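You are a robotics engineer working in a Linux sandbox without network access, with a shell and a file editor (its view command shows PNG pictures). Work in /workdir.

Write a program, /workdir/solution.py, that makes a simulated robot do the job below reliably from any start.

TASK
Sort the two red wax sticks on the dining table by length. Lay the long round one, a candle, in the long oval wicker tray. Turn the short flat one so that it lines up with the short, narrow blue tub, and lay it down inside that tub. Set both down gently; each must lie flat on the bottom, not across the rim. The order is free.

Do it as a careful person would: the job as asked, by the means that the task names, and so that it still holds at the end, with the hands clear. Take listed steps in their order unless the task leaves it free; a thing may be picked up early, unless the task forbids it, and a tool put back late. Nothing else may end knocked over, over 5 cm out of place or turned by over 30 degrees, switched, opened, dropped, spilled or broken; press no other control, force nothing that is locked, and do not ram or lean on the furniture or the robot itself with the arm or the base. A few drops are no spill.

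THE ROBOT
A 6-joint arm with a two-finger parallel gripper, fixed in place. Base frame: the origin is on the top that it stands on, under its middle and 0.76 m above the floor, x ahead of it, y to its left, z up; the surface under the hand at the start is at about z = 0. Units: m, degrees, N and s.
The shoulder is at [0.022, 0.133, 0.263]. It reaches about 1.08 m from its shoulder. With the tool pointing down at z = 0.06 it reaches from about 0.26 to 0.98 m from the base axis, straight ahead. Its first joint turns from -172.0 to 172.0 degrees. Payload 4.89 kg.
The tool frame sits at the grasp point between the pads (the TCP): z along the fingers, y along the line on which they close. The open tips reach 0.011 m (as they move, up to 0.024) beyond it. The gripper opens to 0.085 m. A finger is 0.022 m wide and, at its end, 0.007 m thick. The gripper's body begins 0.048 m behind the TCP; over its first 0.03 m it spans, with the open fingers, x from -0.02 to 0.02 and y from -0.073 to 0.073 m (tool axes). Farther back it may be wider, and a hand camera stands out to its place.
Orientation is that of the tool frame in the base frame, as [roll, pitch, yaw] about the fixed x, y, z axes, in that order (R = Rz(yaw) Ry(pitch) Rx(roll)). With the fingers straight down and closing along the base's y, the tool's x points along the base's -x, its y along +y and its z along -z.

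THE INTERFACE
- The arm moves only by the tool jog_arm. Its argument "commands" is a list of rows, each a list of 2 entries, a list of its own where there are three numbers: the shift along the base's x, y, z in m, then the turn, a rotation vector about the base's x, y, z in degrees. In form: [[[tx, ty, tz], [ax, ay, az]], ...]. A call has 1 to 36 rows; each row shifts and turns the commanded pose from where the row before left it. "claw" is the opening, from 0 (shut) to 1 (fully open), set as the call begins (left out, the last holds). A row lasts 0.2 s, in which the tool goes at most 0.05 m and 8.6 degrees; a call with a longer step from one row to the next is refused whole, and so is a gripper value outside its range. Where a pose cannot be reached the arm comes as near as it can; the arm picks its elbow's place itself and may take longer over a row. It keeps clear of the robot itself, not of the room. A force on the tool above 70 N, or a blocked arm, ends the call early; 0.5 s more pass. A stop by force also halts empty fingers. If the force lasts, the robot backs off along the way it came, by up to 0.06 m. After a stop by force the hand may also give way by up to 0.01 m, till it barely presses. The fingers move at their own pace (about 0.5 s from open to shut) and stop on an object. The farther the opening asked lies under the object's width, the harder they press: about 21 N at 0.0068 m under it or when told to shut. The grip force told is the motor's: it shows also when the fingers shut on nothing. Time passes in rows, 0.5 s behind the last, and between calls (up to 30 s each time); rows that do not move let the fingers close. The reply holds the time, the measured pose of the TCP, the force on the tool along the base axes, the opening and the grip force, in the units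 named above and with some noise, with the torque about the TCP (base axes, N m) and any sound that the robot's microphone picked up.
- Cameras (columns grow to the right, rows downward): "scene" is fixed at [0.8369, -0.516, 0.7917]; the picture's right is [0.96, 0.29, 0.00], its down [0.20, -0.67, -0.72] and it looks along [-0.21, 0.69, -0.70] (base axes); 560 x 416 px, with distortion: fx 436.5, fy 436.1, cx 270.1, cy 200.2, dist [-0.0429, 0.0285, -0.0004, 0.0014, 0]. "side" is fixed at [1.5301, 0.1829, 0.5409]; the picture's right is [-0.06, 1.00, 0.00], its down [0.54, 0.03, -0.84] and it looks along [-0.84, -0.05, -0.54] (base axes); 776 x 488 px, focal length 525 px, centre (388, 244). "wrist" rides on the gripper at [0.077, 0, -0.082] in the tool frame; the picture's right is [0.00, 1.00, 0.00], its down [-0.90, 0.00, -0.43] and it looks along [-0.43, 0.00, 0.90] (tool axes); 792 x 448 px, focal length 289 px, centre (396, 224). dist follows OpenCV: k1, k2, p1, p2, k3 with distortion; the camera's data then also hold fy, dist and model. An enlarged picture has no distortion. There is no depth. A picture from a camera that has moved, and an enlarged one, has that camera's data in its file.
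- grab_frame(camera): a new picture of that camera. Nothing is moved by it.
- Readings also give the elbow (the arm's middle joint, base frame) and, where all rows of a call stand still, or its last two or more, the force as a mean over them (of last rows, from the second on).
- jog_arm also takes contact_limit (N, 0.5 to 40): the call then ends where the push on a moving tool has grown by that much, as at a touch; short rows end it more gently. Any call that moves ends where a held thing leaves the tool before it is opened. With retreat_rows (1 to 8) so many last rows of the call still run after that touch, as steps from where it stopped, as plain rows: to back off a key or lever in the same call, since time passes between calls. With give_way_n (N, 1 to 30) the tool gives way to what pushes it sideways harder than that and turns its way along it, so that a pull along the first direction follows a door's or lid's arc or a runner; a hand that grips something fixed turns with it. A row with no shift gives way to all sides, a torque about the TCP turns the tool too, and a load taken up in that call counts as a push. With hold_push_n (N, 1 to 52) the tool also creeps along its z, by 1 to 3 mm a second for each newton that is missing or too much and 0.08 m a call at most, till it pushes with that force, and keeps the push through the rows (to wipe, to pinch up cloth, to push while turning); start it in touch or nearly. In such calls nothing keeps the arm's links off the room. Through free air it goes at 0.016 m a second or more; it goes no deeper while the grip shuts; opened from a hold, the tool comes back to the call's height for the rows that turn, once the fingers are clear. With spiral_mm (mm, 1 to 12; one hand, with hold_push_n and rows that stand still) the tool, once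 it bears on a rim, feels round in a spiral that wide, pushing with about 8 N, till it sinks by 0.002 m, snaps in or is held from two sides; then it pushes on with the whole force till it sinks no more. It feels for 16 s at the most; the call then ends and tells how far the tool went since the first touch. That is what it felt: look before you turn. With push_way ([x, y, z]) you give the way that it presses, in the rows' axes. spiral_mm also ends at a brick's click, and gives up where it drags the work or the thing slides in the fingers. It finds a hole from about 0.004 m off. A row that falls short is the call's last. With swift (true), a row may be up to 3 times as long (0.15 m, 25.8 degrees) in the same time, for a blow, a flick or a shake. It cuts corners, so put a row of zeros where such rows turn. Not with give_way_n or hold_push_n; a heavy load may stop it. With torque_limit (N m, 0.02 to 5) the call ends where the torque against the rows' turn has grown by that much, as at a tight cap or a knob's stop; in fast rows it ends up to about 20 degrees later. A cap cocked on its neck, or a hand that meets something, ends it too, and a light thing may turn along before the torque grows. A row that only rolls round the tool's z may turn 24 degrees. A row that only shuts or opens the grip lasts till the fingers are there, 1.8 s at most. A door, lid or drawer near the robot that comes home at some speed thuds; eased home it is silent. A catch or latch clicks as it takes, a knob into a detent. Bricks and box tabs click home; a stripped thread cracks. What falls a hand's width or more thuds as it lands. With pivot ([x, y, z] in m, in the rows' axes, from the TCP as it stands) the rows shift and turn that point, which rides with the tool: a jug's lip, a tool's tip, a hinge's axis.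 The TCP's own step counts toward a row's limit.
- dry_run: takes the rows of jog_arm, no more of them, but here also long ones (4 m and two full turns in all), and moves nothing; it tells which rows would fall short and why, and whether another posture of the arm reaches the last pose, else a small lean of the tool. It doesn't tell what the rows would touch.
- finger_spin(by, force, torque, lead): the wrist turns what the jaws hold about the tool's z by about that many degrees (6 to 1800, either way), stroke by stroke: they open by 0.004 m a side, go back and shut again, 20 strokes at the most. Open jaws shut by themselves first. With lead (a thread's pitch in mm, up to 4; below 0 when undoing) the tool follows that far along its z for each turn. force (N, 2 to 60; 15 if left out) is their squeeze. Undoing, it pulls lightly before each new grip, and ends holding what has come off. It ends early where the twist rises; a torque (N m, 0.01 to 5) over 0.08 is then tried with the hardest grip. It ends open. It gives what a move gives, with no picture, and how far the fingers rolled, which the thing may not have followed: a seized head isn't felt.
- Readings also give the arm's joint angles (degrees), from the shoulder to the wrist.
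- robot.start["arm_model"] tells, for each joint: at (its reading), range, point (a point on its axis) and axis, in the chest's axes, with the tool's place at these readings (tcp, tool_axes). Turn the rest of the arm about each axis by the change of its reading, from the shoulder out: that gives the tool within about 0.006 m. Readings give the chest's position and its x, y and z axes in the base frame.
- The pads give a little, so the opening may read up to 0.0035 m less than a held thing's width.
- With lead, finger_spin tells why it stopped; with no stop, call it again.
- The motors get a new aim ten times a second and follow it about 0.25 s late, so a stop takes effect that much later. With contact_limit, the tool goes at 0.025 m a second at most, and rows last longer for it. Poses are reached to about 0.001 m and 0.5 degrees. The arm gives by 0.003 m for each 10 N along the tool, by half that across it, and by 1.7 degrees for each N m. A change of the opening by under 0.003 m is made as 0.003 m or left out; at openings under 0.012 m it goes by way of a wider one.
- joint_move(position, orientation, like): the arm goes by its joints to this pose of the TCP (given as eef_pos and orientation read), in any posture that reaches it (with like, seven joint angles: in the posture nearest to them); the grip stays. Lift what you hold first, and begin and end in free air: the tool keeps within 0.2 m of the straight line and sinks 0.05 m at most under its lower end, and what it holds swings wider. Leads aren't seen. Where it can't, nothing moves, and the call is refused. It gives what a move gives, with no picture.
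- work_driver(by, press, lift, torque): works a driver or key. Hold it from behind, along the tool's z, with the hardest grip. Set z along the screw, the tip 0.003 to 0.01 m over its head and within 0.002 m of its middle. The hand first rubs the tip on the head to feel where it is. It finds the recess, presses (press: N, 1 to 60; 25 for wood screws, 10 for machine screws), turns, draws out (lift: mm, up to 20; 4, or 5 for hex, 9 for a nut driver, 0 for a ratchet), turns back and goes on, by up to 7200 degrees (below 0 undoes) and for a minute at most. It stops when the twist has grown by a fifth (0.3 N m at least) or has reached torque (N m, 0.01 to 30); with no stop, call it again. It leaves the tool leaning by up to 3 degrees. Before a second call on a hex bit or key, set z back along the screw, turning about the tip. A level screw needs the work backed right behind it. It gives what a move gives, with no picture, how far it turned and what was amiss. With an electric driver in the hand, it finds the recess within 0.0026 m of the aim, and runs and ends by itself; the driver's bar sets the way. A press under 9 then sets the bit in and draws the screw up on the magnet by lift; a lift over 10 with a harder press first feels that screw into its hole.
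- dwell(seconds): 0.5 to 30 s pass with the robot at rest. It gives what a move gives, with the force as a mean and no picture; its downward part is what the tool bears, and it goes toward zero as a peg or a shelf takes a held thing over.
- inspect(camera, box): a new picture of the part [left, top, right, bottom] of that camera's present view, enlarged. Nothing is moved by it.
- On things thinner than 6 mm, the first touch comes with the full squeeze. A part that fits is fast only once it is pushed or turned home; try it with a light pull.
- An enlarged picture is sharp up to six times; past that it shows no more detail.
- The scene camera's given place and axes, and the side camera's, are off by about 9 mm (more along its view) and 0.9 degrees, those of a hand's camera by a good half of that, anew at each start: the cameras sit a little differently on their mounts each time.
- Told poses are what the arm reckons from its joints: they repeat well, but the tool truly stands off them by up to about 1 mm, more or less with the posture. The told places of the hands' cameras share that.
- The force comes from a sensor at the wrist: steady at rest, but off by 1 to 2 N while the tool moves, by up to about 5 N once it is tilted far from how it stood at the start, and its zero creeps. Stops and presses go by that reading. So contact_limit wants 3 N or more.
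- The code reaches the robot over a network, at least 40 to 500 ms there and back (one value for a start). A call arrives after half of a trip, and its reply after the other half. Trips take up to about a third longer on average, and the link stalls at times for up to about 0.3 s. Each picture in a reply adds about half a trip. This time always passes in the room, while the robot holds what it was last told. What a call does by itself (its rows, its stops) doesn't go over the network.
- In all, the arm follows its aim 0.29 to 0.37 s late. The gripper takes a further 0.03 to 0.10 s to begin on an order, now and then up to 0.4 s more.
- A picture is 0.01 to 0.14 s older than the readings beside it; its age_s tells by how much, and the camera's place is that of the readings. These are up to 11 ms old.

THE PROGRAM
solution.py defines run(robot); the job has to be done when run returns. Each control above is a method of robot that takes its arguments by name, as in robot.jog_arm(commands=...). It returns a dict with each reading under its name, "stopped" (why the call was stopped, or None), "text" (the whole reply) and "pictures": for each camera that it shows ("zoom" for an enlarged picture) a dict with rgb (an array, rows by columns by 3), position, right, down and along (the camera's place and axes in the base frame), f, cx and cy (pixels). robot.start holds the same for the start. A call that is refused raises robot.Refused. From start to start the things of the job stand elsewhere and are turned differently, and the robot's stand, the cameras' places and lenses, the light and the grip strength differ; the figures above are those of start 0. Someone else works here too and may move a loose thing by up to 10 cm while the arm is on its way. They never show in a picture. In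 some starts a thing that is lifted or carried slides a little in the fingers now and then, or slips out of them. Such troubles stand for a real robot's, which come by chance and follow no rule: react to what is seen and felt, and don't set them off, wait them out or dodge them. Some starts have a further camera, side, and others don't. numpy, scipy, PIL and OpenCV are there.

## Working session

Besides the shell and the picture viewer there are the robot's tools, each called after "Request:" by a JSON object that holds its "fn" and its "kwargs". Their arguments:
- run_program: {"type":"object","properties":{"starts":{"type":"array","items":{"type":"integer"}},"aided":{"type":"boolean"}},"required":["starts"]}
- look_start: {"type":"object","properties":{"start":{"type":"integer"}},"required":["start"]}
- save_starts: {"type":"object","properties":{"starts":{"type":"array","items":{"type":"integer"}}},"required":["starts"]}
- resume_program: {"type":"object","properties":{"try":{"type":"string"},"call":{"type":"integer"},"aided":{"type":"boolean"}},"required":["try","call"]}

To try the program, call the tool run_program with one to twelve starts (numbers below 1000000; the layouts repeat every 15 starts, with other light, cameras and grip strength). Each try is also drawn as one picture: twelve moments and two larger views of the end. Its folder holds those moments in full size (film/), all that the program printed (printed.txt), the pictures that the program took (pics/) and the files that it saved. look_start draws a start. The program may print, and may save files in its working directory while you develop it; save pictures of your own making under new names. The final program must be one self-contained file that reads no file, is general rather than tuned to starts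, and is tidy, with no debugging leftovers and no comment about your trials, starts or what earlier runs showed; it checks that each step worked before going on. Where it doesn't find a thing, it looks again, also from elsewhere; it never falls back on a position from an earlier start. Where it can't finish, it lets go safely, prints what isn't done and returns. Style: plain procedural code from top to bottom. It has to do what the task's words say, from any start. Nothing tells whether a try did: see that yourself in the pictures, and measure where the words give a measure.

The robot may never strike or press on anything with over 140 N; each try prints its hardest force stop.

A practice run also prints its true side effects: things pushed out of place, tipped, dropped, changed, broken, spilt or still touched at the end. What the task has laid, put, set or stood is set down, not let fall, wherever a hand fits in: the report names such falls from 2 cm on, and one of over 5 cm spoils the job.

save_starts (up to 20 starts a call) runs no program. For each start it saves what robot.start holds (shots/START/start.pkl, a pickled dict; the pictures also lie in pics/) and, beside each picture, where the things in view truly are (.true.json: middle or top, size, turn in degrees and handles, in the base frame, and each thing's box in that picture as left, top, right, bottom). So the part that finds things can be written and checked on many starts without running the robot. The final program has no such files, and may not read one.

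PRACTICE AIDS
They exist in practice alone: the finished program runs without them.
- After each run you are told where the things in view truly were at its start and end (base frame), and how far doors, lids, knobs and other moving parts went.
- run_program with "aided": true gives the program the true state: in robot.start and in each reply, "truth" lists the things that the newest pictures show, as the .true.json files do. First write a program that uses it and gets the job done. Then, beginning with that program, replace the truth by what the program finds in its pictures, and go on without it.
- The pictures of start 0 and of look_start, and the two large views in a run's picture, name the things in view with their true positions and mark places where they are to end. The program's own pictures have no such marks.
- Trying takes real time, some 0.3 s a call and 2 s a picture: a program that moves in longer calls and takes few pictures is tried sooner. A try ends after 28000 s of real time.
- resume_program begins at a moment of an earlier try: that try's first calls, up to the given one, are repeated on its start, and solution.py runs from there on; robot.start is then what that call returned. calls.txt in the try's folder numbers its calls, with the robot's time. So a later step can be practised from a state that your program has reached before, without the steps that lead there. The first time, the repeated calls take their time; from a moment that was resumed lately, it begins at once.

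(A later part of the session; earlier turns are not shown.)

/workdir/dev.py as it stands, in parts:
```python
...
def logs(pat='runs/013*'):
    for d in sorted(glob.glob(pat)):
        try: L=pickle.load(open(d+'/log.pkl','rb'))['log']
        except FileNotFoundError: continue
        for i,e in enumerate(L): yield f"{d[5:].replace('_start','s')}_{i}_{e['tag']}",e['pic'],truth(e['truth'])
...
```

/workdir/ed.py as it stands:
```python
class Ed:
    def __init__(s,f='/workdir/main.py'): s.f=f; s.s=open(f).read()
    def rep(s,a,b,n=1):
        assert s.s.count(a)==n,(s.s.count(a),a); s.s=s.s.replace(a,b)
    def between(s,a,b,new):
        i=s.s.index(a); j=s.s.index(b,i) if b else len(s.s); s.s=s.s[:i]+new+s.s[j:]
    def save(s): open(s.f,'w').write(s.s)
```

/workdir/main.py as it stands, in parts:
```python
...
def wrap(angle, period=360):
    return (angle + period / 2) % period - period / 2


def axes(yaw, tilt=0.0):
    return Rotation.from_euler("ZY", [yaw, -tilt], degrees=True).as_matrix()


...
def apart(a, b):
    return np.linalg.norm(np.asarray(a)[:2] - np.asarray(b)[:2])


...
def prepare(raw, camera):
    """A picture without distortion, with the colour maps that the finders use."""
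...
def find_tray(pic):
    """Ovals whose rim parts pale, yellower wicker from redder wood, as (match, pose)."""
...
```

View /workdir/pics/sheet.png

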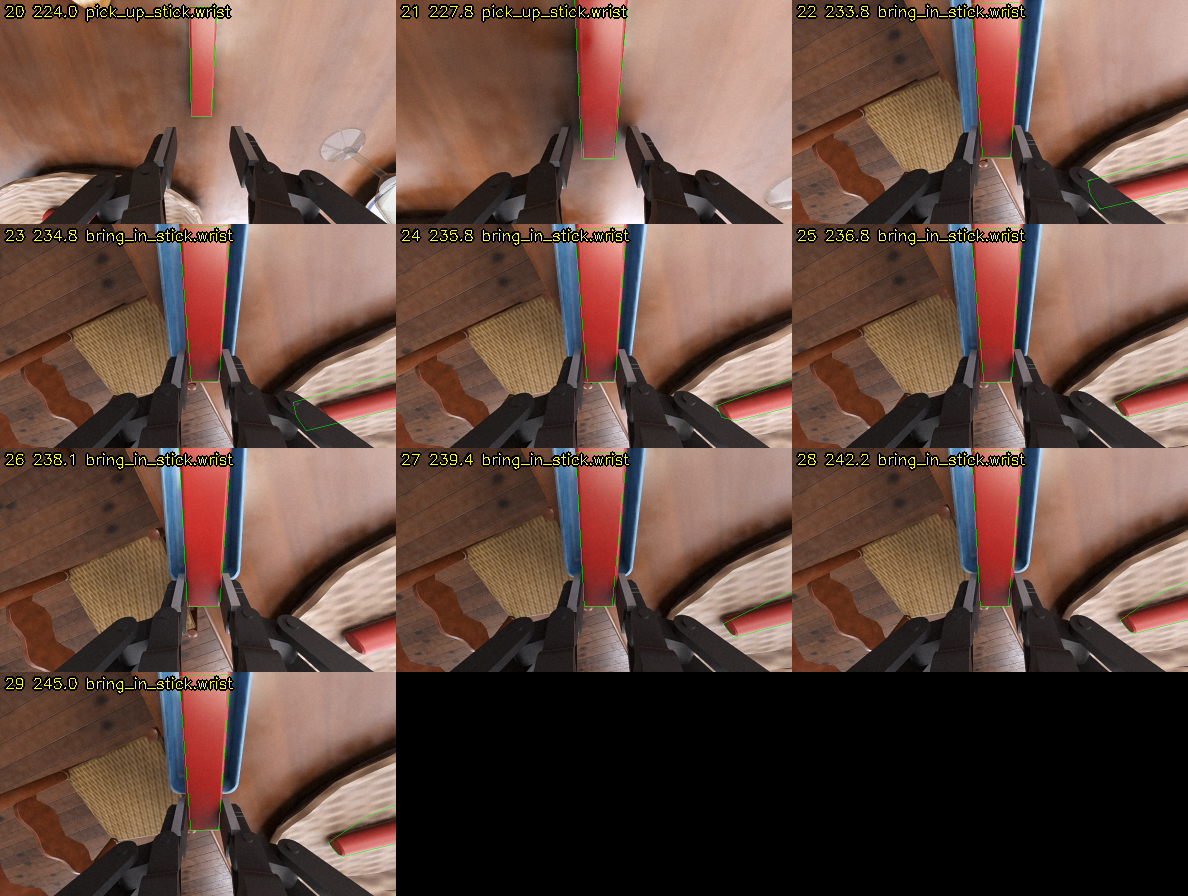

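```bash
cd /workdir && python3 - <<'EOF'
from ed import Ed
e=Ed()
e.rep('''        leans, offsets = (0, -8, 8, -16, 16), np.arange(-2, 3) * 0.02
''','''        leans, offsets = (0, -8, 8, -16, 16), (0, -0.02, -0.04, 0.015)  # these keep the tub's end in view
''')
e.rep('''    found = [(m, p) for m, p in found if m > 0.6 and (guess is None or apart(p, guess) < 0.15)]
    return [pose for _, pose in sorted(found, key=lambda entry: -entry[0])]
''','''    found = [(m, 0 if guess is None else apart(p, guess), p) for m, p in found]
    return [p for m, off, p in sorted(found, key=lambda entry: entry[1] / 2 - entry[0]) if m > 0.6 and off < 0.15]
''')
e.save()
EOF
cat > t_hover.py <<'EOF'
from dev import *
import main as M
from multiprocessing import Pool
def one(a):
    name,raw,T=a
    pic=M.prepare(raw,'wrist'); F=sorted(M.find_tray(pic),key=lambda e:-e[0]); t=T['tray']
    return name[:12]+' '+' | '.join(f"{m:.2f} {((p[:3]-t[:3])@M.axes(t[3])*1000).round()[:2]} {M.wrap(p[3]-t[3],180):.0f}" for m,p in F[:2])
A=[a for a in logs('runs/0[12]*') if ('line_up_candle' in a[0] or 'bring_in_candle' in a[0]) and 'tray' in a[2]]
seen=set(); A=[a for a in A if not (a[0].split('_')[0] in seen or seen.add(a[0].split('_')[0]))]
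with Pool(2) as P: print('\n'.join(P.map(one,A)))
EOF
python3 t_hover.py
```

```text
016s17_17_li 0.19 [ 47. -56.] -54 | 0.14 [ -6. 176.] 70
016s18_16_li 0.31 [4. 0.] -1 | 0.22 [-85.  61.] -64
017s30_11_li 0.28 [ 2. -2.] -0 | 0.22 [47. 48.] 62
017s31_11_li 0.19 [21. 57.] 81 | 0.19 [-69.  15.] -30
017s34_17_li 0.19 [-17.  67.] -84 | 0.14 [ -45. -165.] 50
017s35_12_li 0.28 [-0. -2.] -1 | 0.22 [-10. 181.] 73
017s36_11_li 0.31 [63. 19.] 30 | 0.28 [-28.  51.] -61
017s38_15_li 0.25 [-103. -144.] 38 | 0.19 [49. 55.] 54
018s37_11_li 0.25 [-53. -25.] 33 | 0.25 [49. 67.] 79
018s39_28_li 0.25 [-20.  -3.] 5 | 0.25 [-89. -24.] 35
018s40_17_li 0.33 [7. 1.] -1 | 0.25 [-49.  38.] -48
018s41_16_li 0.22 [ 67. -36.] -54 | 0.17 [ -5. 191.] -51
018s42_17_li 0.25 [-43.   3.] 23 | 0.22 [ 38. -16.] -41
018s43_21_li 0.33 [-15.   6.] -6 | 0.31 [51. 18.] 32
018s44_11_li 0.33 [-4.  5.] -1 | 0.28 [-54.  46.] -49
019s1012_18_ 0.33 [-0.  1.] -0 | 0.28 [-85.  54.] -65
019s2010_18_ 0.33 [-4. -0.] -3 | 0.22 [77. 35.] 45
020s3010_23_ 0.28 [ 1. -5.] -3 | 0.25 [-77. -50.] 54
020s4006_19_ 0.33 [-1. -5.] 0 | 0.25 [ 42. -34.] -44
020s5010_19_ 0.31 [53. 16.] 31 | 0.25 [-50.  49.] -69
020s6003_19_ 0.25 [68. 16.] 9 | 0.19 [-82. -18.] 18
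020s7004_12_ 0.33 [-28.   2.] 1 | 0.28 [69. 23.] 35
020s8003_12_ 0.28 [-53.  24.] -39 | 0.25 [65. 15.] 30
021s10001_18 0.28 [28. -3.] 16 | 0.25 [-36.  55.] -78
021s11001_20 0.28 [-25.   5.] -8 | 0.22 [  44. -177.] -59
021s12009_13 0.22 [47. 51.] 51 | 0.22 [-50.  15.] -18
021s13003_13 0.28 [ 21. -42.] -54 | 0.22 [-48.   7.] -15
021s14014_41 0.28 [39.  4.] -11 | 0.22 [ -7. -44.] 61
021s9012_12_ 0.22 [-41. -41.] 50 | 0.22 [ 59. -17.] -28
022s12024_13 0.25 [46. 42.] 58 | 0.22 [-19.  -1.] -15
022s14029_30 0.25 [40.  6.] 25 | 0.17 [  37. -131.] 6
022s9013_19_ 0.33 [12.  7.] 5 | 0.28 [ 60. -26.] -48
023s12024_13 0.25 [-68.   2.] -24 | 0.25 [14. 50.] 74
023s9013_13_ 0.33 [2. 2.] -3 | 0.22 [-110. -168.] 70
```

```bash
cd /workdir && ls && wc -l main.py && sed -n 1,380p main.py
```

```text
collect.py
dev.py
ed.py
head.py
last.sh
lay.py
main.py
main_v1.py
mishap.py
pics
probe_head.py
runs
see.py
sheet.py
shots
solution.py
start0
t_dbg.py
t_glass.py
t_hover.py
t_plan.py
t_reg.py
t_see.py
t_tray.py
wrapdev.py
760 main.py
"""Lay the candle in the wicker tray and the flat wax stick in the blue tub.

A thing's pose is [x, y, z, yaw, tilt]: its middle, the way its length points and how that rises.
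A hand pose is [x, y, z, heading, pitch, roll]: with all angles zero the fingers point down, close
along y, and the hand camera is on the side of the base. Units are m and degrees.
"""
import itertools

import cv2
import numpy as np
from scipy.optimize import least_squares
from scipy.spatial.transform import Rotation

HOLDER = {"candle": "tray", "stick": "tub"}
SIZE = {"candle": (0.19, 0.022, 0.022), "stick": (0.11, 0.025, 0.016),
        "tub": (0.15, 0.06, 0.03), "tray": (0.36, 0.229, 0.03)}
FLOOR = {"tub": 0.004, "tray": 0.008}

FULL_OPENING = 0.085
PICK_OPENING = 0.042
TIP = 0.0235                              # the fingertips reach this far past the TCP
WRIST = 0.242                             # the wrist's middle lies this far behind the TCP
WRIST_REACH = (0.295, 0.915)              # its least and greatest distance from the first joint
TRAVEL_REACH = (0.305, 0.86)              # the same with the hand raised
FIRST_JOINT = np.array([0.06, 0.0])
CAMERA = np.array([0.077, 0.0, -0.082])   # the hand camera in the tool frame
HAND_CORNERS = np.array([[0.098, -0.03, -0.075], [0.098, 0.03, -0.075], [0, -0.07, -0.048], [0, 0.07, -0.048]])
FINGER_ROW = 255                          # the fingers stand below this row of its picture
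HAND_DOWN = np.diag([-1.0, 1.0, -1.0])

TRAVEL_Z = 0.26                           # the empty hand passes over glasses and jugs
CARRY_Z = 0.042                           # the underside of a carried piece just clears the rims
TRIES = 25
MISSES = 7                                # so many in a row without a hold end the tries


# ---------------------------------------------------------------- geometry

def wrap(angle, period=360):
    return (angle + period / 2) % period - period / 2


def axes(yaw, tilt=0.0):
    return Rotation.from_euler("ZY", [yaw, -tilt], degrees=True).as_matrix()


def tool_axes(hand):
    return Rotation.from_euler("ZXY", [hand[3], hand[5], -hand[4]], degrees=True).as_matrix() @ HAND_DOWN


def facing(thing, heading):
    """The same pose, told from the end that points nearer to heading."""
    turn = wrap(thing[3] - heading, 180)
    same_end = abs(wrap(thing[3] - heading - turn)) < 90
    return np.array([*thing[:3], heading + turn, thing[4] if same_end else -thing[4]])


def grid(*ranges):
    return np.stack(np.meshgrid(*ranges), axis=-1).reshape(-1, 3)


def apart(a, b):
    return np.linalg.norm(np.asarray(a)[:2] - np.asarray(b)[:2])


def bearing(point):
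    x, y = np.asarray(point)[:2] - FIRST_JOINT
    return np.degrees(np.arctan2(y, x))


def wrist_place(hand):
    return hand[:3] - WRIST * tool_axes(hand)[:, 2]


def easy_heading(point):
    """The heading that leaves the last joint in the middle of its range with the wrist over point."""
    return bearing(point) - np.degrees(np.arcsin(min(0.9, 0.133 / apart(point, FIRST_JOINT))))


def within_turn(hand):
    """The same hand pose with its heading counted as the last joint has to take it."""
    middle = easy_heading(wrist_place(hand))
    return np.array([*hand[:3], middle + wrap(hand[3] - middle), *hand[4:]])


def shifted(hand, shift):
    return np.array([*(hand[:3] + shift), *hand[3:]])


def backed_off(hand, distance):
    return shifted(hand, -distance * tool_axes(hand)[:, 2])


def at_height(hand, z):
    return shifted(hand, [0, 0, z - hand[2]])


def carrying_to(hand, piece, goal, roll):
    """The hand pose that takes the held piece to goal, rolled about the piece's length."""
    piece = facing(piece, hand[3])
    new = np.array([0, 0, 0, hand[3] + goal[3] - piece[3], hand[4] + goal[4] - piece[4], roll])
    new[:3] = goal[:3] - tool_axes(new) @ tool_axes(hand).T @ (piece[:3] - hand[:3])
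    return within_turn(new)


def held_pose(hand, piece, now):
    """Where the piece is with the hand at now, if it has kept its place in the fingers."""
    middle = now[:3] + tool_axes(now) @ tool_axes(hand).T @ (piece[:3] - hand[:3])
    return np.array([*middle, piece[3] + now[3] - hand[3], piece[4] + now[4] - hand[4]])


def between_fingers(hand, piece):
    pads = hand[:3] + (TIP - 0.008) * tool_axes(hand)[:, 2]
    return np.linalg.norm(((pads - piece[:3]) @ axes(*piece[3:]))[1:]) < 0.015


def in_work_area(points):
    points = np.asarray(points)
    r = np.hypot(points[..., 0], points[..., 1])
    return (r > 0.18) & (r < 1.25) & (points[..., 0] > -0.15)


# ---------------------------------------------------------------- pictures

def project(pic, points):
    d = np.atleast_2d(points) - pic["position"]
    depth = np.maximum(d @ pic["along"], 1e-3)
    return np.c_[pic["cx"] + pic["f"] * (d @ pic["right"]) / depth,
                 pic["cy"] + pic["f"] * (d @ pic["down"]) / depth]


def on_plane(pic, pixels, z):
    """Where the rays through these pixels meet the level plane at height z."""
    x, y = ((np.atleast_2d(pixels) - [pic["cx"], pic["cy"]]) / pic["f"]).T
    rays = np.outer(x, pic["right"]) + np.outer(y, pic["down"]) + pic["along"]
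    return pic["position"] + rays * ((z - pic["position"][2]) / np.minimum(rays[:, 2], -1e-3))[:, None]


def sample(image, pixels, beyond):
    u, v = np.round(np.clip(pixels, -1, 1e4)).astype(int).T
    inside = (u >= 0) & (v >= 0) & (u < image.shape[1]) & (v < image.shape[0])
    return np.where(inside, image[v * inside, u * inside], beyond)


def grown(mask, size):
    return cv2.dilate(mask.astype(np.uint8), np.ones((size, size))) > 0


def prepare(raw, camera):
    """A picture without distortion, with the colour maps that the finders use."""
    pic = {key: np.array(raw[key], float) for key in ("position", "right", "down", "along", "f", "cx", "cy")}
    rgb = np.asarray(raw["rgb"], np.uint8)
    if raw.get("dist") is not None:
        lens = np.array([[raw["f"], 0, raw["cx"]], [0, raw.get("fy", raw["f"]), raw["cy"]], [0, 0, 1]])
        ideal = np.array([[raw["f"], 0, raw["cx"]], [0, raw["f"], raw["cy"]], [0, 0, 1]])
        rgb = cv2.undistort(rgb, lens, np.array(raw["dist"], float), None, ideal)
    pic["rgb"] = rgb.astype(np.float32)

    r, g, b = cv2.GaussianBlur(pic["rgb"], (0, 0), 0.8).transpose(2, 0, 1)
    redness = r - g - 3 * np.maximum(g - b, 0)  # about zero on orange wood, with or without glare
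    share = redness / (r + 30)
    pic["red"] = (redness > 16) & (share > np.maximum(0.11, 0.4 * cv2.dilate(share, np.ones((5, 5))))) & (b < r)
    pic["blue"] = np.minimum(b - r, 3 * (g - r)) > np.maximum(8, 0.06 * (b + 30))
    clear = np.pad(np.ones((r.shape[0] - 2, r.shape[1] - 2), np.uint8), 1)
    if camera == "wrist":
        clear[FINGER_ROW:] &= np.maximum(r, b)[FINGER_ROW:] > 90
    pic["clear"] = cv2.erode(clear, np.ones((5, 5))) > 0

    r, g, b = cv2.GaussianBlur(pic["rgb"], (0, 0), 1.5).transpose(2, 0, 1)
    pic["hue"] = np.where((r - b > 8) & pic["clear"], 60 * (g - b) / np.maximum(r - b, 8), np.nan)
    pic["saturation"] = (r - b) / (r + 1)
    sharp = cv2.morphologyEx(pic["saturation"], cv2.MORPH_GRADIENT, np.ones((5, 5))) > 0.11
    pic["clutter"] = grown(sharp & ~grown(pic["red"] | ~pic["clear"], 13), 15)  # glasses, dishes, food
    return pic


def corners(kind):
    """Points about the thing's middle whose convex hull is the part of it that shows its colour."""
    half = np.array(SIZE[kind]) / 2
    turn = np.radians(np.arange(7.5, 360, 15))
    circle = np.c_[np.cos(turn), np.sin(turn)]
    if kind == "candle":
        return np.vstack([np.insert(circle, 0, end, axis=1) for end in (-1, 1)]) * half
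    radius, lowest = (0.01, -0.005) if kind == "tub" else (0.001, -half[2])
    ring = np.sign(circle) * (half[:2] - radius) + radius * circle
    return np.vstack([np.insert(ring, 2, z, axis=1) for z in (lowest, half[2])])


def silhouette(pic, kind, pose):
    pixels = project(pic, pose[:3] + corners(kind) @ axes(*pose[3:5]).T)
    return pixels[cv2.convexHull(pixels.astype(np.float32), returnPoints=False)[:, 0]]


def outside(polygon, pixels):
    """Signed distance of pixels from a convex polygon."""
    side = np.roll(polygon, -1, axis=0) - polygon
    normal = np.c_[side[:, 1], -side[:, 0]] / (np.linalg.norm(side, axis=1)[:, None] + 1e-9)
    return (pixels @ normal.T - (polygon * normal).sum(axis=1)).max(axis=1)


def fit_outline(pic, kind, edge, guess, free):
    """The pose near guess whose silhouette lies on the edge pixels; free lets it rise and tilt."""
    start = np.r_[guess, -0.3]  # the last entry is how far the colour spills over the true edge, in pixels
    slack = np.array([0.1, 0.1, 0.02 if free else 1e-4, 100, 15 if free and kind != "tub" else 0.05, 0.7])

    def misfit(p, soft):
        d = outside(silhouette(pic, kind, p), edge) - p[5]
        return np.r_[np.sqrt(80 / len(edge)) * d / (1 + (d / soft) ** 2) ** 0.4, (p - start) / slack]

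    p = start
    for soft in (10, 1):
        p = least_squares(misfit, p, args=(soft,), x_scale=[1e-3, 1e-3, 1e-3, 1, 1, 1], max_nfev=30, ftol=1e-4).x
    return p[:5]


def find_coloured(pic, kind, free, guess):
    """Patches of the thing's colour and about its size, as (match, pose)."""
    level = SIZE[kind][2] / 2 if guess is None else guess[2]
    mask = pic["blue" if kind == "tub" else "red"]
    covered = grown(pic["red"], 7) & (kind == "tub")  # wax may lie across the tub
    clear = pic["clear"] & ~covered
    found = []
    for contour in cv2.findContours((mask | covered).astype(np.uint8), cv2.RETR_EXTERNAL, cv2.CHAIN_APPROX_NONE)[0]:
        edge = contour[mask[contour[..., 1], contour[..., 0]]]
        if cv2.contourArea(contour) < 25 or len(edge) <= 20:
            continue
        middle, (length, width), yaw = cv2.minAreaRect(on_plane(pic, edge, level)[:, :2].astype(np.float32))
        if length < width:
            length, width, yaw = width, length, yaw + 90
        edge = edge[clear[edge[:, 1], edge[:, 0]]].astype(float)
        if len(edge) <= 20:
            continue
        starts = []
        if 0.4 < length / SIZE[kind][0] < 1.9 and 0.4 < width / SIZE[kind][1] < 3.5 and in_work_area(middle):
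            starts.append(np.array([*middle, level, yaw, 0]))
        if guess is not None and np.median(outside(silhouette(pic, kind, guess), edge)) < 20:
            starts.append(guess)
        for start in starts:
            pose = fit_outline(pic, kind, edge[::1 + len(edge) // 300], start, free)
            polygon = np.clip(silhouette(pic, kind, pose), -1e4, 1e4)
            patch, model = np.zeros((2, *mask.shape), np.uint8)
            cv2.drawContours(patch, [contour], 0, 1, -1)
            cv2.fillConvexPoly(model, np.round(polygon * 16).astype(np.int32), 1, shift=4)
            both, either = (patch & model & mask)[clear].sum(), (patch | model)[clear].sum()
            if both > 0.2 * cv2.contourArea(polygon.astype(np.float32)):
                found.append((both / either, pose))
    return found


def find_tray(pic):
    """Ovals whose rim parts pale, yellower wicker from redder wood, as (match, pose)."""
    turn = np.radians(np.arange(0, 360, 10))
    length, width, height = SIZE["tray"]
    hue, saturation = pic["hue"], pic["saturation"]
    wicker = np.where((saturation < 0.46) & (pic["rgb"][..., 0] > 60) & (hue > 17) & (hue < 39), hue, np.nan)

    def around(image, ovals, offset):
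        a, b = (length / 2 + offset) * np.cos(turn), (width / 2 + offset) * np.sin(turn)
        c, s = np.cos(np.radians(ovals[:, 2:])), np.sin(np.radians(ovals[:, 2:]))
        x, y = ovals[:, :1] + c * a - s * b, ovals[:, 1:2] + s * a + c * b
        pixels = project(pic, np.c_[x.ravel(), y.ravel(), np.full(x.size, height)])
        return sample(image, pixels, np.nan).reshape(x.shape)

    def steps(ovals, offset):
        rim = np.minimum(around(wicker, ovals, -offset), around(wicker, ovals, -0.055) + 2)
        yellower = (rim - around(hue, ovals, offset)) / 6
        paler = (around(saturation, ovals, offset) - around(saturation, ovals, -offset)) / 0.25
        return np.nan_to_num(np.tanh(np.maximum(yellower, paler)))

    ovals = grid(np.arange(-0.15, 1.25, 0.025), np.arange(-1.25, 1.25, 0.025), np.arange(0, 180, 15))
    in_view = sample(np.ones_like(pic["clear"]), project(pic, ovals * [1, 1, 0]), False)
    ovals = ovals[in_work_area(ovals) & in_view]
    ovals = ovals[np.argsort(-steps(ovals, 0.02).mean(axis=1))]
    few = np.arange(-3, 4)
    found = []
    while len(ovals) and len(found) < 3:
        best = ovals[0]
        for shift, swing, offset in ((0.008, 5, 0.014), (0.003, 2, 0.009), (0.001, 0.7, 0.007)):
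            near = best + grid(few * shift, few * shift, few * swing)
            best = near[steps(near, offset).mean(axis=1).argmax()]
        found.append((np.mean(steps(best[None], 0.012) > 0.35), np.array([*best[:2], height / 2, best[2], 0])))
        ovals = ovals[np.linalg.norm(ovals[:, :2] - ovals[0, :2], axis=1) > 0.1]
    return found


def find(pic, kind, guess=None, free=False):
    """Poses at which the picture shows the thing, the best first; with a guess, only those near it."""
    found = find_tray(pic) if kind == "tray" else find_coloured(pic, kind, free, guess)
    if kind in HOLDER and guess is None:
        rivals = find_coloured(pic, "stick" if kind == "candle" else "candle", free, None)
        found = [(m, p) for m, p in found if not any(apart(p, q) < 0.05 and n > m for n, q in rivals)]
    found = [(m, 0 if guess is None else apart(p, guess), p) for m, p in found]
    return [p for m, off, p in sorted(found, key=lambda entry: entry[1] / 2 - entry[0]) if m > 0.6 and off < 0.15]


def find_lying(pic, kind, guess):
    """A loose piece near guess: flat on the table, unless it clearly lies higher or aslant; else None."""
    for piece in find(pic, kind, guess, free=True)[:1]:
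        level = SIZE[kind][2] / 2
        raised, rise = piece[2] - level, SIZE[kind][0] / 2 * np.sin(np.radians(abs(piece[4])))
        if raised > 0.003 and raised + rise / 2 > 0.007:
            return piece
        return next(iter(find(pic, kind, np.array([*piece[:2], level, piece[3], 0]))), piece)
    return None


# ---------------------------------------------------------------- moving

def hand_now(arm):
    reading = arm["reading"]
    turned = Rotation.from_euler("xyz", reading["orientation"], degrees=True).as_matrix() @ HAND_DOWN
    heading, roll, pitch = Rotation.from_matrix(turned).as_euler("ZXY", degrees=True)
    by_joints = reading["joint angles"][0] - reading["joint angles"][-1]
    return np.array([*reading["eef_pos"], by_joints + wrap(heading - by_joints), -pitch, roll])


def rows_through(start, path, step, turn):
    rows = []
    for goal in path:
        count = int(np.ceil(max(np.linalg.norm(goal[:3] - start[:3]) / step,
                                np.linalg.norm(goal[3:] - start[3:]) / turn, 1)))
        for a, b in itertools.pairwise(np.linspace(start, goal, count + 1)):
            spin = Rotation.from_matrix(tool_axes(b) @ tool_axes(a).T).as_rotvec(degrees=True)
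            rows.append([(b[:3] - a[:3]).tolist(), spin.tolist()])
        start = goal
    return rows


def reachable(arm, path):
    rows = rows_through(hand_now(arm), path, 0.4, 60)
    try:
        return "every row is in reach" in arm["robot"].dry_run(commands=rows)["text"]
    except arm["robot"].Refused:
        return False


def move(arm, path, step=0.04, **options):
    """Take the hand through these poses; tell whether it got there."""
    rows = rows_through(hand_now(arm), path, step, 6.5)
    for first in range(0, len(rows), 36):
        arm["reading"] = arm["robot"].jog_arm(commands=rows[first:first + 36], **options)
        if arm["reading"]["stopped"]:
            return False
    return np.linalg.norm(hand_now(arm)[:3] - path[-1][:3]) < 0.005


def set_fingers(arm, opening):
    arm["reading"] = arm["robot"].jog_arm(commands=[[[0, 0, 0], [0, 0, 0]]], claw=opening / FULL_OPENING)
    return arm["reading"]["grip_width"]


def holding(arm):
    return arm["reading"]["grip_width"] > 0.01 and arm["reading"]["grasp_force"] > 3


def draw_back(arm, distance):
    goal = backed_off(hand_now(arm), distance)
    return move(arm, [goal], step=0.01) or move(arm, [goal], step=0.01)


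def way_to(arm, goal):
    """A path for the empty hand: up, round the base over everything on the table, and down."""
    start = hand_now(arm)
    if apart(start, goal) < 0.03 and np.abs(goal[3:] - start[3:]).max() < 20:
        return [goal]
    wrists = [wrist_place(start), wrist_place(goal)]
    count = 2 + int(max(abs(bearing(goal) - bearing(start)), abs(goal[3] - start[3])) / 25)
    path = np.linspace(*[at_height(hand, max(hand[2], TRAVEL_Z)) for hand in (start, goal)], count)
    turns = np.linspace(*map(bearing, wrists), count)
    radii = np.linspace(*[np.clip(apart(wrist, FIRST_JOINT), *TRAVEL_REACH) for wrist in wrists], count)
    for hand, turn, radius in zip(path, turns, radii):
        hand[:2] += FIRST_JOINT + radius * axes(turn)[:2, 0] - wrist_place(hand)[:2]
    return [*path, goal]


# ---------------------------------------------------------------- looking

def take(arm, camera="wrist"):
    pic = prepare(arm["robot"].grab_frame(camera=camera)["pictures"][camera], camera)
    if camera == "wrist":
```

```bash
cd /workdir && sed -n 380,800p main.py
```

```text
    if camera == "wrist":
        pic["position"] -= tool_axes(hand_now(arm)) @ arm["camera_error"]
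    return pic


def look_at(arm, point, distance, heading=None):
    """A picture of point from above, with the hand leaning as far as the arm's reach needs."""
    outward = 1 if apart(point, FIRST_JOINT) > 0.6 else -1
    headings = [easy_heading(point) + turn for turn in (0, 70, -70)] if heading is None else [heading]
    for lean, heading in itertools.product((0, 10, 20, 30, 40), headings):
        side = np.radians(bearing(point) - heading)
        hand = np.array([0, 0, 0, heading, outward * lean * np.cos(side), outward * lean * np.sin(side)])
        aim = CAMERA + distance * np.array([-0.16, 0, 0.987])  # shows in the middle of the rows above the fingers
        hand[:3] = point[:3] - tool_axes(hand) @ aim
        path = way_to(arm, within_turn(hand))
        if WRIST_REACH[0] < apart(wrist_place(hand), FIRST_JOINT) < WRIST_REACH[1] and reachable(arm, path):
            move(arm, path, claw=PICK_OPENING / FULL_OPENING)
            break
    return take(arm)


def sightings(arm, kind):
    """Rough places of the thing: the last known one, then by the fixed cameras, then from a sweep."""
    if kind in arm["known"]:
        yield arm["known"].pop(kind)
    for camera in arm["fixed_cameras"]:
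        yield from find(take(arm, camera), kind)[:2]
    for radius, turn in itertools.product((0.75, 0.45), (0, -35, 35)):
        spot = np.array([*FIRST_JOINT, 0]) + radius * axes(turn)[:, 0]
        yield from find(look_at(arm, spot, 0.5), kind)[:2]
        for camera in arm["fixed_cameras"]:
            yield from find(take(arm, camera), kind)[:1]


def locate(arm, kind):
    """The thing's pose as the hand camera sees it from above, or None."""
    for rough in sightings(arm, kind):
        for _ in range(3):
            found = find(look_at(arm, rough, 0.45 if kind == "tray" else 0.33), kind)
            if not found:
                break
            if apart(found[0], rough) < 0.05:
                arm["known"][kind] = found[0]
                return found[0]
            rough = found[0]
    return None


def calibrate(arm):
    """Measure how the hand camera sits off its told place, from two close views of the tub."""
    for _ in range(3):
        tub = locate(arm, "tub")
        if tub is None:
            return
        middle = easy_heading(tub)
        first = facing(tub, middle)[3]
        views = []
        for heading in (first - np.copysign(150, first - middle), first):
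            seen = find(look_at(arm, tub, 0.25, heading), "tub", tub, free=True)
            views += [(tool_axes(hand_now(arm)), pose[:3] - [0, 0, SIZE["tub"][2] / 2]) for pose in seen[:1]]
        if len(views) == 2:
            terms = np.vstack([np.c_[turned, np.eye(3)[:, :2]] for turned, _ in views])
            error = np.linalg.lstsq(terms, np.concatenate([place for _, place in views]), rcond=None)[0][:3]
            if np.linalg.norm(error[:2]) < 0.014 and abs(error[2]) < 0.025:
                arm["camera_error"] = error
                return


def lies_in(kind, piece, holder):
    """Whether both ends of the piece are over the holder's floor."""
    ends = piece[:3] + np.outer([-1, 1], axes(*piece[3:])[:, 0]) * SIZE[kind][0] / 2
    along, across, _ = np.abs((ends - holder[:3]) @ axes(holder[3])).T
    if kind == "candle":
        return bool(np.all(np.hypot(along / 0.14, across / 0.075) < 1))
    return bool(np.all(along < 0.074) and np.all(across < 0.018))


def is_done(arm, kind):
    """Look whether the piece lies flat on the floor of its holder."""
    holder = locate(arm, HOLDER[kind])
    if holder is None:
        return False
    inside = np.array([*holder[:2], FLOOR[HOLDER[kind]] + SIZE[kind][2] / 2, holder[3], 0])
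    if kind == "candle":
        return any(lies_in(kind, piece, holder) for piece in find(take(arm), kind, inside)[:1])
    if not find(take(arm), kind, inside):
        return False
    pic = look_at(arm, holder, 0.25, facing(holder, easy_heading(holder))[3])
    pairs = zip(find(pic, kind, inside, free=True)[:1], find(pic, "tub", holder))
    return any(lies_in(kind, piece, tub) and piece[2] < inside[2] + 0.012 for piece, tub in pairs)


# ---------------------------------------------------------------- planning

def grip_pose(kind, piece, offset, pitch, roll, deeper=0.0):
    """The hand pose on the piece, offset along its length, as deep as a surface under it lets, or deeper."""
    room = SIZE[kind][2] / 2 - (0.0025 if kind == "candle" else 0.004) + deeper
    p, r = np.radians(np.abs([pitch, roll]))
    depth = ((room - (PICK_OPENING / 2 + 0.005) * np.sin(r)) / np.cos(r) - 0.011 * np.sin(p)) / np.cos(p)
    point = piece[:3] + offset * axes(*piece[3:])[:, 0]
    return within_turn(backed_off(np.array([*point, piece[3], pitch + piece[4], roll]), TIP - depth))


def resting_pose(kind, holder, heading, nearer):
    """Where the piece is to lie: in the holder's middle, or that share nearer to the base."""
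    turned = axes(holder[3])
    spot = holder[:3] - nearer * turned @ ([0.015, 0.03, 0] * (axes(bearing(holder))[:, 0] @ turned))
    return np.array([*spot[:2], FLOOR[HOLDER[kind]] + SIZE[kind][2] / 2, facing(holder, heading)[3], 0])


def carry_path(kind, hand, piece, over):
    """Lift the piece level, just over the rims, and bring it to the pose over, turning in the middle of the way."""
    height = max(piece[2] + 0.012, CARRY_Z + SIZE[kind][2] / 2)
    lifted = carrying_to(hand, piece, np.array([*piece[:2], height, hand[3], 0]), hand[5])
    path = [lifted] * 3  # the arm follows late, and must be up before it passes a rim
    if apart(piece, FIRST_JOINT) < 0.36:  # the robot's base plate may overhang the piece
        away = np.array([*(over - hand)[:2], 0]) / apart(over, hand)
        path = [shifted(hand, [0, 0, 0.012]), shifted(hand, 0.04 * away + [0, 0, 0.012]), shifted(lifted, 0.07 * away)]
    leg = np.array([*(over - path[-1])[:2], 0])
    return [*path, shifted(path[-1], 0.3 * leg), shifted(over, -0.15 * leg), over]


def strain(hand):
    """How awkward a pose is for the arm; infinite if it is out of reach."""
    wrist = wrist_place(hand)
    radius, twist = apart(wrist, FIRST_JOINT), abs(hand[3] - easy_heading(wrist))
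    margin = min(radius - WRIST_REACH[0], WRIST_REACH[1] - radius)
    if margin < 0 or twist > 172 or hand[2] + np.min(HAND_CORNERS @ tool_axes(hand)[2]) < 0.035:
        return np.inf
    return max(0, 1 - margin / 0.015) + (twist / 150) ** 2


def risk(arm, pic, hand, opening):
    """How likely the hand is to meet something at this pose; infinite if the fingers would meet the tub."""
    if "tub" in arm["known"]:
        tub = arm["known"]["tub"]
        sides = np.outer([-1, 1], opening / 2 + np.array([0, 0.013]))
        fingers = hand[:3] + grid([-0.011, 0.011], sides, [0, TIP]) @ tool_axes(hand).T
        from_tub = np.abs((fingers - tub[:3]) @ axes(tub[3])) - np.array(SIZE["tub"]) / 2
        if np.any(np.all(from_tub < [0.003, 0.003, 0.001], axis=1)):
            return np.inf
    camera = hand[:3] + grid(np.linspace(0.06, 0.11, 4), np.linspace(-0.04, 0.04, 5), [-0.06]) @ tool_axes(hand).T
    repeats = sum((apart(hand, old) < 0.03) * (1 + (abs(hand[3] - old[3]) < 90)) for old in arm["tried"])
    return 5 * sample(pic["clutter"], project(pic, camera), False).mean() + 4 * repeats


def plan_move(arm, pic, kind, piece, holder):
    """The plainest way to hold the piece with which the arm reaches both it and its holder, or None."""
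    if kind == "candle":
        leans, offsets = (0, -8, 8, -16, 16, -24, 24, -30, 30), np.arange(-3, 4) * 0.02
        pick_rolls, place_rolls, shares = (0, -6, 6), leans, (0, 1)
    else:
        leans, offsets = (0, -8, 8, -16, 16), (0, -0.02, -0.04, 0.015)  # these keep the tub's end in view
        pick_rolls = place_rolls = shares = (0,)
    depths = (0.006, 0) if abs(piece[4]) > 10 else (0,)  # there is air under a leaning piece
    options = []
    for pitch, offset in itertools.product(leans, offsets):
        picks, places = [], []
        for heading, roll, deeper in itertools.product((piece[3], piece[3] + 180), pick_rolls, depths):
            hand = grip_pose(kind, facing(piece, heading), offset, pitch, roll, deeper)
            cost = strain(hand) + risk(arm, pic, hand, PICK_OPENING) + abs(roll) / 3 - deeper / 0.004
            picks.append((cost, hand, (hand[3], offset, pitch, roll, deeper)))
        hand = grip_pose(kind, piece, offset, pitch, 0)
        for heading, roll, nearer in itertools.product((holder[3], holder[3] + 180), place_rolls, shares):
            place = carrying_to(hand, piece, resting_pose(kind, holder, heading, nearer), roll)
            places.append((strain(place) + abs(roll) / 10 + 0.7 * nearer, place, (place[3], roll, nearer)))
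        for pick, place in itertools.product(picks, sorted(places, key=lambda entry: entry[0])[:3]):
            cost = pick[0] + place[0] + abs(pitch) / 10 + abs(offset) / 0.015 + abs(pick[1][3] - place[1][3]) / 250
            if cost < np.inf:
                options.append((cost, pick[1:], place[1:]))

    pickable = {}
    for _, (hand, grip), (place, release) in sorted(options, key=lambda entry: entry[0])[:60]:
        path = [*way_to(arm, backed_off(hand, 0.07)), hand]
        if grip not in pickable:
            pickable[grip] = reachable(arm, path)
        over = shifted(place, [0, 0, CARRY_Z - FLOOR[HOLDER[kind]]])
        if pickable[grip] and reachable(arm, [*path, *carry_path(kind, hand, piece, over), place]):
            return grip, release
    return None


# ---------------------------------------------------------------- handling

def lower_to(arm, hand):
    """Come down on this pose along the fingers, ready to stop at a touch; tell whether the hand is about there."""
    move(arm, [backed_off(hand, 0.045)], step=0.02)
    if not move(arm, [hand], step=0.01, contact_limit=3):
        move(arm, [backed_off(hand_now(arm), 0.0015)])
    return np.linalg.norm(hand_now(arm)[:3] - hand[:3]) < 0.008


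def let_go(arm):
    if abs(hand_now(arm)[5]) > 10:  # the lower finger needs room to open
        move(arm, [shifted(hand_now(arm), [0, 0, 0.0015])])
    set_fingers(arm, arm["reading"]["grip_width"] + 0.008)


def put_down_here(arm):
    """Set what the hand holds on whatever is under it."""
    if holding(arm):
        move(arm, [at_height(hand_now(arm), 0.015)], step=0.003, contact_limit=3)
        let_go(arm)


def tip_over(arm, pic):
    """Set a stick that is held by its broad faces down so far rolled that it settles on one of them."""
    lifted = shifted(hand_now(arm), [0, 0, 0.015])
    rolled = [np.array([*lifted[:5], roll]) for roll in (-42, 42)]
    for hand in sorted(rolled, key=lambda pose: risk(arm, pic, pose, PICK_OPENING)):
        if reachable(arm, [lifted, hand]):
            move(arm, [lifted, hand], step=0.01)
            break
    put_down_here(arm)


def pick_up(arm, kind, piece, grip):
    """Close the fingers on the piece; give its pose, or None if it has moved or isn't held."""
    heading, *hold = grip
    expected = facing(piece, heading)
    hand = grip_pose(kind, expected, *hold)
    arm["tried"].append(hand)
    if not move(arm, way_to(arm, backed_off(hand, 0.07)), claw=PICK_OPENING / FULL_OPENING):
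        return None
    pic = take(arm)
    piece = find_lying(pic, kind, expected)
    if piece is None:
        return None
    piece = arm["known"][kind] = facing(piece, heading)
    if apart(piece, expected) > 0.025 or abs(piece[3] - expected[3]) > 15:
        return None

    if lower_to(arm, grip_pose(kind, piece, *hold)):
        seen = find(take(arm), kind, piece)
        off = np.abs((seen[0][:3] - piece[:3]) @ axes(piece[3])) if seen else None
        if seen and off[0] < 0.02 and off[1] < 0.008 and abs(wrap(seen[0][3] - piece[3], 180)) < 8:
            width = set_fingers(arm, 0)
            if holding(arm) and abs(width - SIZE[kind][1]) < 0.0025:
                arm["tried"].clear()
                return piece
            if holding(arm) and kind == "stick" and width < 0.018:
                tip_over(arm, pic)
            else:
                set_fingers(arm, PICK_OPENING)
    draw_back(arm, 0.06)
    return None


def shove(arm, pic, kind, piece):
    """Push a piece that the fingers can't get round along its length; tell whether the arm reaches an end of it."""
    half = SIZE[kind][0] / 2
    starts = []
    for heading, end, aside in itertools.product((piece[3], piece[3] + 180), (-1, 1), (0, -0.007, 0.007)):
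        hand = grip_pose(kind, facing(piece, heading), end * (half + 0.025), 0, 0)
        hand = shifted(hand, aside * tool_axes(hand)[:, 1])
        goal = shifted(hand, -end * 0.07 * axes(heading)[:, 0])
        ahead = piece[:3] + grid(-end * (half + np.linspace(0.01, 0.08, 8)), [-0.01, 0.01], [0]) @ axes(heading).T
        cost = sum(strain(pose) + risk(arm, pic, pose, 0) for pose in (hand, goal)) + abs(aside) / 0.01
        if cost < np.inf:
            starts.append((cost + 10 * sample(pic["clutter"], project(pic, ahead), False).mean(), hand, goal))
    for _, hand, goal in sorted(starts, key=lambda entry: entry[0]):
        path = way_to(arm, backed_off(hand, 0.07))
        if reachable(arm, [*path, hand, goal]):
            arm["tried"].append(hand)
            if move(arm, path, claw=0) and lower_to(arm, hand):
                move(arm, [at_height(goal, hand_now(arm)[2])], step=0.005, contact_limit=6)
                move(arm, [shifted(hand_now(arm), 0.1 * (hand[:3] - goal[:3]))])
            draw_back(arm, 0.06)
            return True
    return False


def bring_in(arm, kind, piece, holder, release):
    """Carry the piece over its holder, line it up and lower it; tell whether it is held on the floor."""
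    heading, roll, nearer = release
    hand = hand_now(arm)
    piece = facing(piece, hand[3])
    rise = [0, 0, CARRY_Z - FLOOR[HOLDER[kind]]]
    slack = np.array((0.004, 0.001, 1.2) if kind == "stick" else (0.008, 0.008, 4))
    place = carrying_to(hand, piece, resting_pose(kind, holder, heading, nearer), roll)
    path = carry_path(kind, hand, piece, shifted(place, rise))
    for attempt in range(8):
        arrived = move(arm, path, step=0.025)
        piece, hand = held_pose(hand, piece, hand_now(arm)), hand_now(arm)
        arm["known"][kind] = np.array([*piece[:2], SIZE[kind][2] / 2, piece[3], 0])
        if not (arrived and holding(arm)):
            return False
        pic = take(arm)
        seen = [pose for pose in find(pic, kind, piece, free=True) if between_fingers(hand, pose)]
        if seen:
            piece = facing(seen[0], hand[3])
        if kind == "stick":
            seen = find(pic, "tub", holder)
            if not seen:
                return False
            holder = arm["known"]["tub"] = seen[0]

        goal = resting_pose(kind, holder, heading, nearer)
        level = abs(piece[4]) < 3
        piece[4] *= not level
        place = carrying_to(hand, piece, goal, roll)
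        path = [shifted(place, rise)]
        off = np.abs([*((goal[:3] - piece[:3]) @ axes(goal[3]))[:2], place[3] - hand[3]])
        if level and np.all(off < slack * (1 + attempt / 4)):
            move(arm, [shifted(place, [0, 0, -0.006])], step=0.003, contact_limit=3)
            if hand_now(arm)[2] < place[2] + 0.008 or not holding(arm) or kind == "candle":
                return holding(arm)
    return False


def let_go_in_tub(arm):
    """Release between walls that leave the fingers hardly any room to open."""
    width = arm["reading"]["grip_width"]
    set_fingers(arm, 0.038)
    if set_fingers(arm, max(0.0262, width + 0.001)) > 0.0265:  # they would wedge and lift the tub
        set_fingers(arm, 0)
    at_rim = at_height(hand_now(arm), 0.046)
    if not move(arm, [at_rim], step=0.003):
        move(arm, [at_rim], step=0.003)
    set_fingers(arm, 0.029)


def sort_piece(arm, kind):
    """Bring the piece into its holder, anew after each mishap; give what is amiss, or None."""
    last_place, misses = None, 0
    for _ in range(TRIES):
        if is_done(arm, kind):
            return None
        if misses >= MISSES:
            return "the fingers get no hold of it"
        holder = arm["known"].get(HOLDER[kind])
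        piece = None if holder is None else locate(arm, kind)
        if piece is None:
            return f"the {HOLDER[kind] if holder is None else kind} was not found"
        misses += 1
        pic = look_at(arm, piece, 0.28)
        piece = find_lying(pic, kind, piece)
        if piece is None:
            continue
        for tub in find(pic, "tub", arm["known"].get("tub"))[:1]:
            arm["known"]["tub"] = tub
        if last_place is None or apart(piece, last_place) > 0.015:
            arm["tried"].clear()
        last_place = piece

        plan = plan_move(arm, pic, kind, piece, holder) if len(arm["tried"]) < 3 else None
        if plan is None:
            if not shove(arm, pic, kind, piece):
                return "the arm does not reach it"
            misses += 1
            continue
        grip, release = plan
        piece = pick_up(arm, kind, piece, grip)
        if piece is None:
            continue
        misses = 0

        if not bring_in(arm, kind, piece, holder, release):
            put_down_here(arm)
        elif kind == "stick":
            let_go_in_tub(arm)
        else:
            let_go(arm)
        draw_back(arm, 0.06)
    return None if is_done(arm, kind) else "it could not be laid flat inside"


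def run(robot):
    arm = {"robot": robot, "reading": robot.start, "camera_error": np.zeros(3), "known": {}, "tried": [],
           "fixed_cameras": [name for name in ("scene", "side") if name in robot.start["pictures"]]}
    amiss = dict.fromkeys(HOLDER, "the robot refused a move")
    try:
        calibrate(arm)
        for kind in (*HOLDER, *HOLDER):  # the second round checks that both still lie right
            amiss[kind] = sort_piece(arm, kind)
    except robot.Refused:
        put_down_here(arm)
    move(arm, [at_height(hand_now(arm), max(TRAVEL_Z, hand_now(arm)[2]))])
    for kind, trouble in amiss.items():
        print(f"The {kind} lies in the {HOLDER[kind]}." if trouble is None
              else f"Not done: the {kind} is not in the {HOLDER[kind]}: {trouble}.")
```

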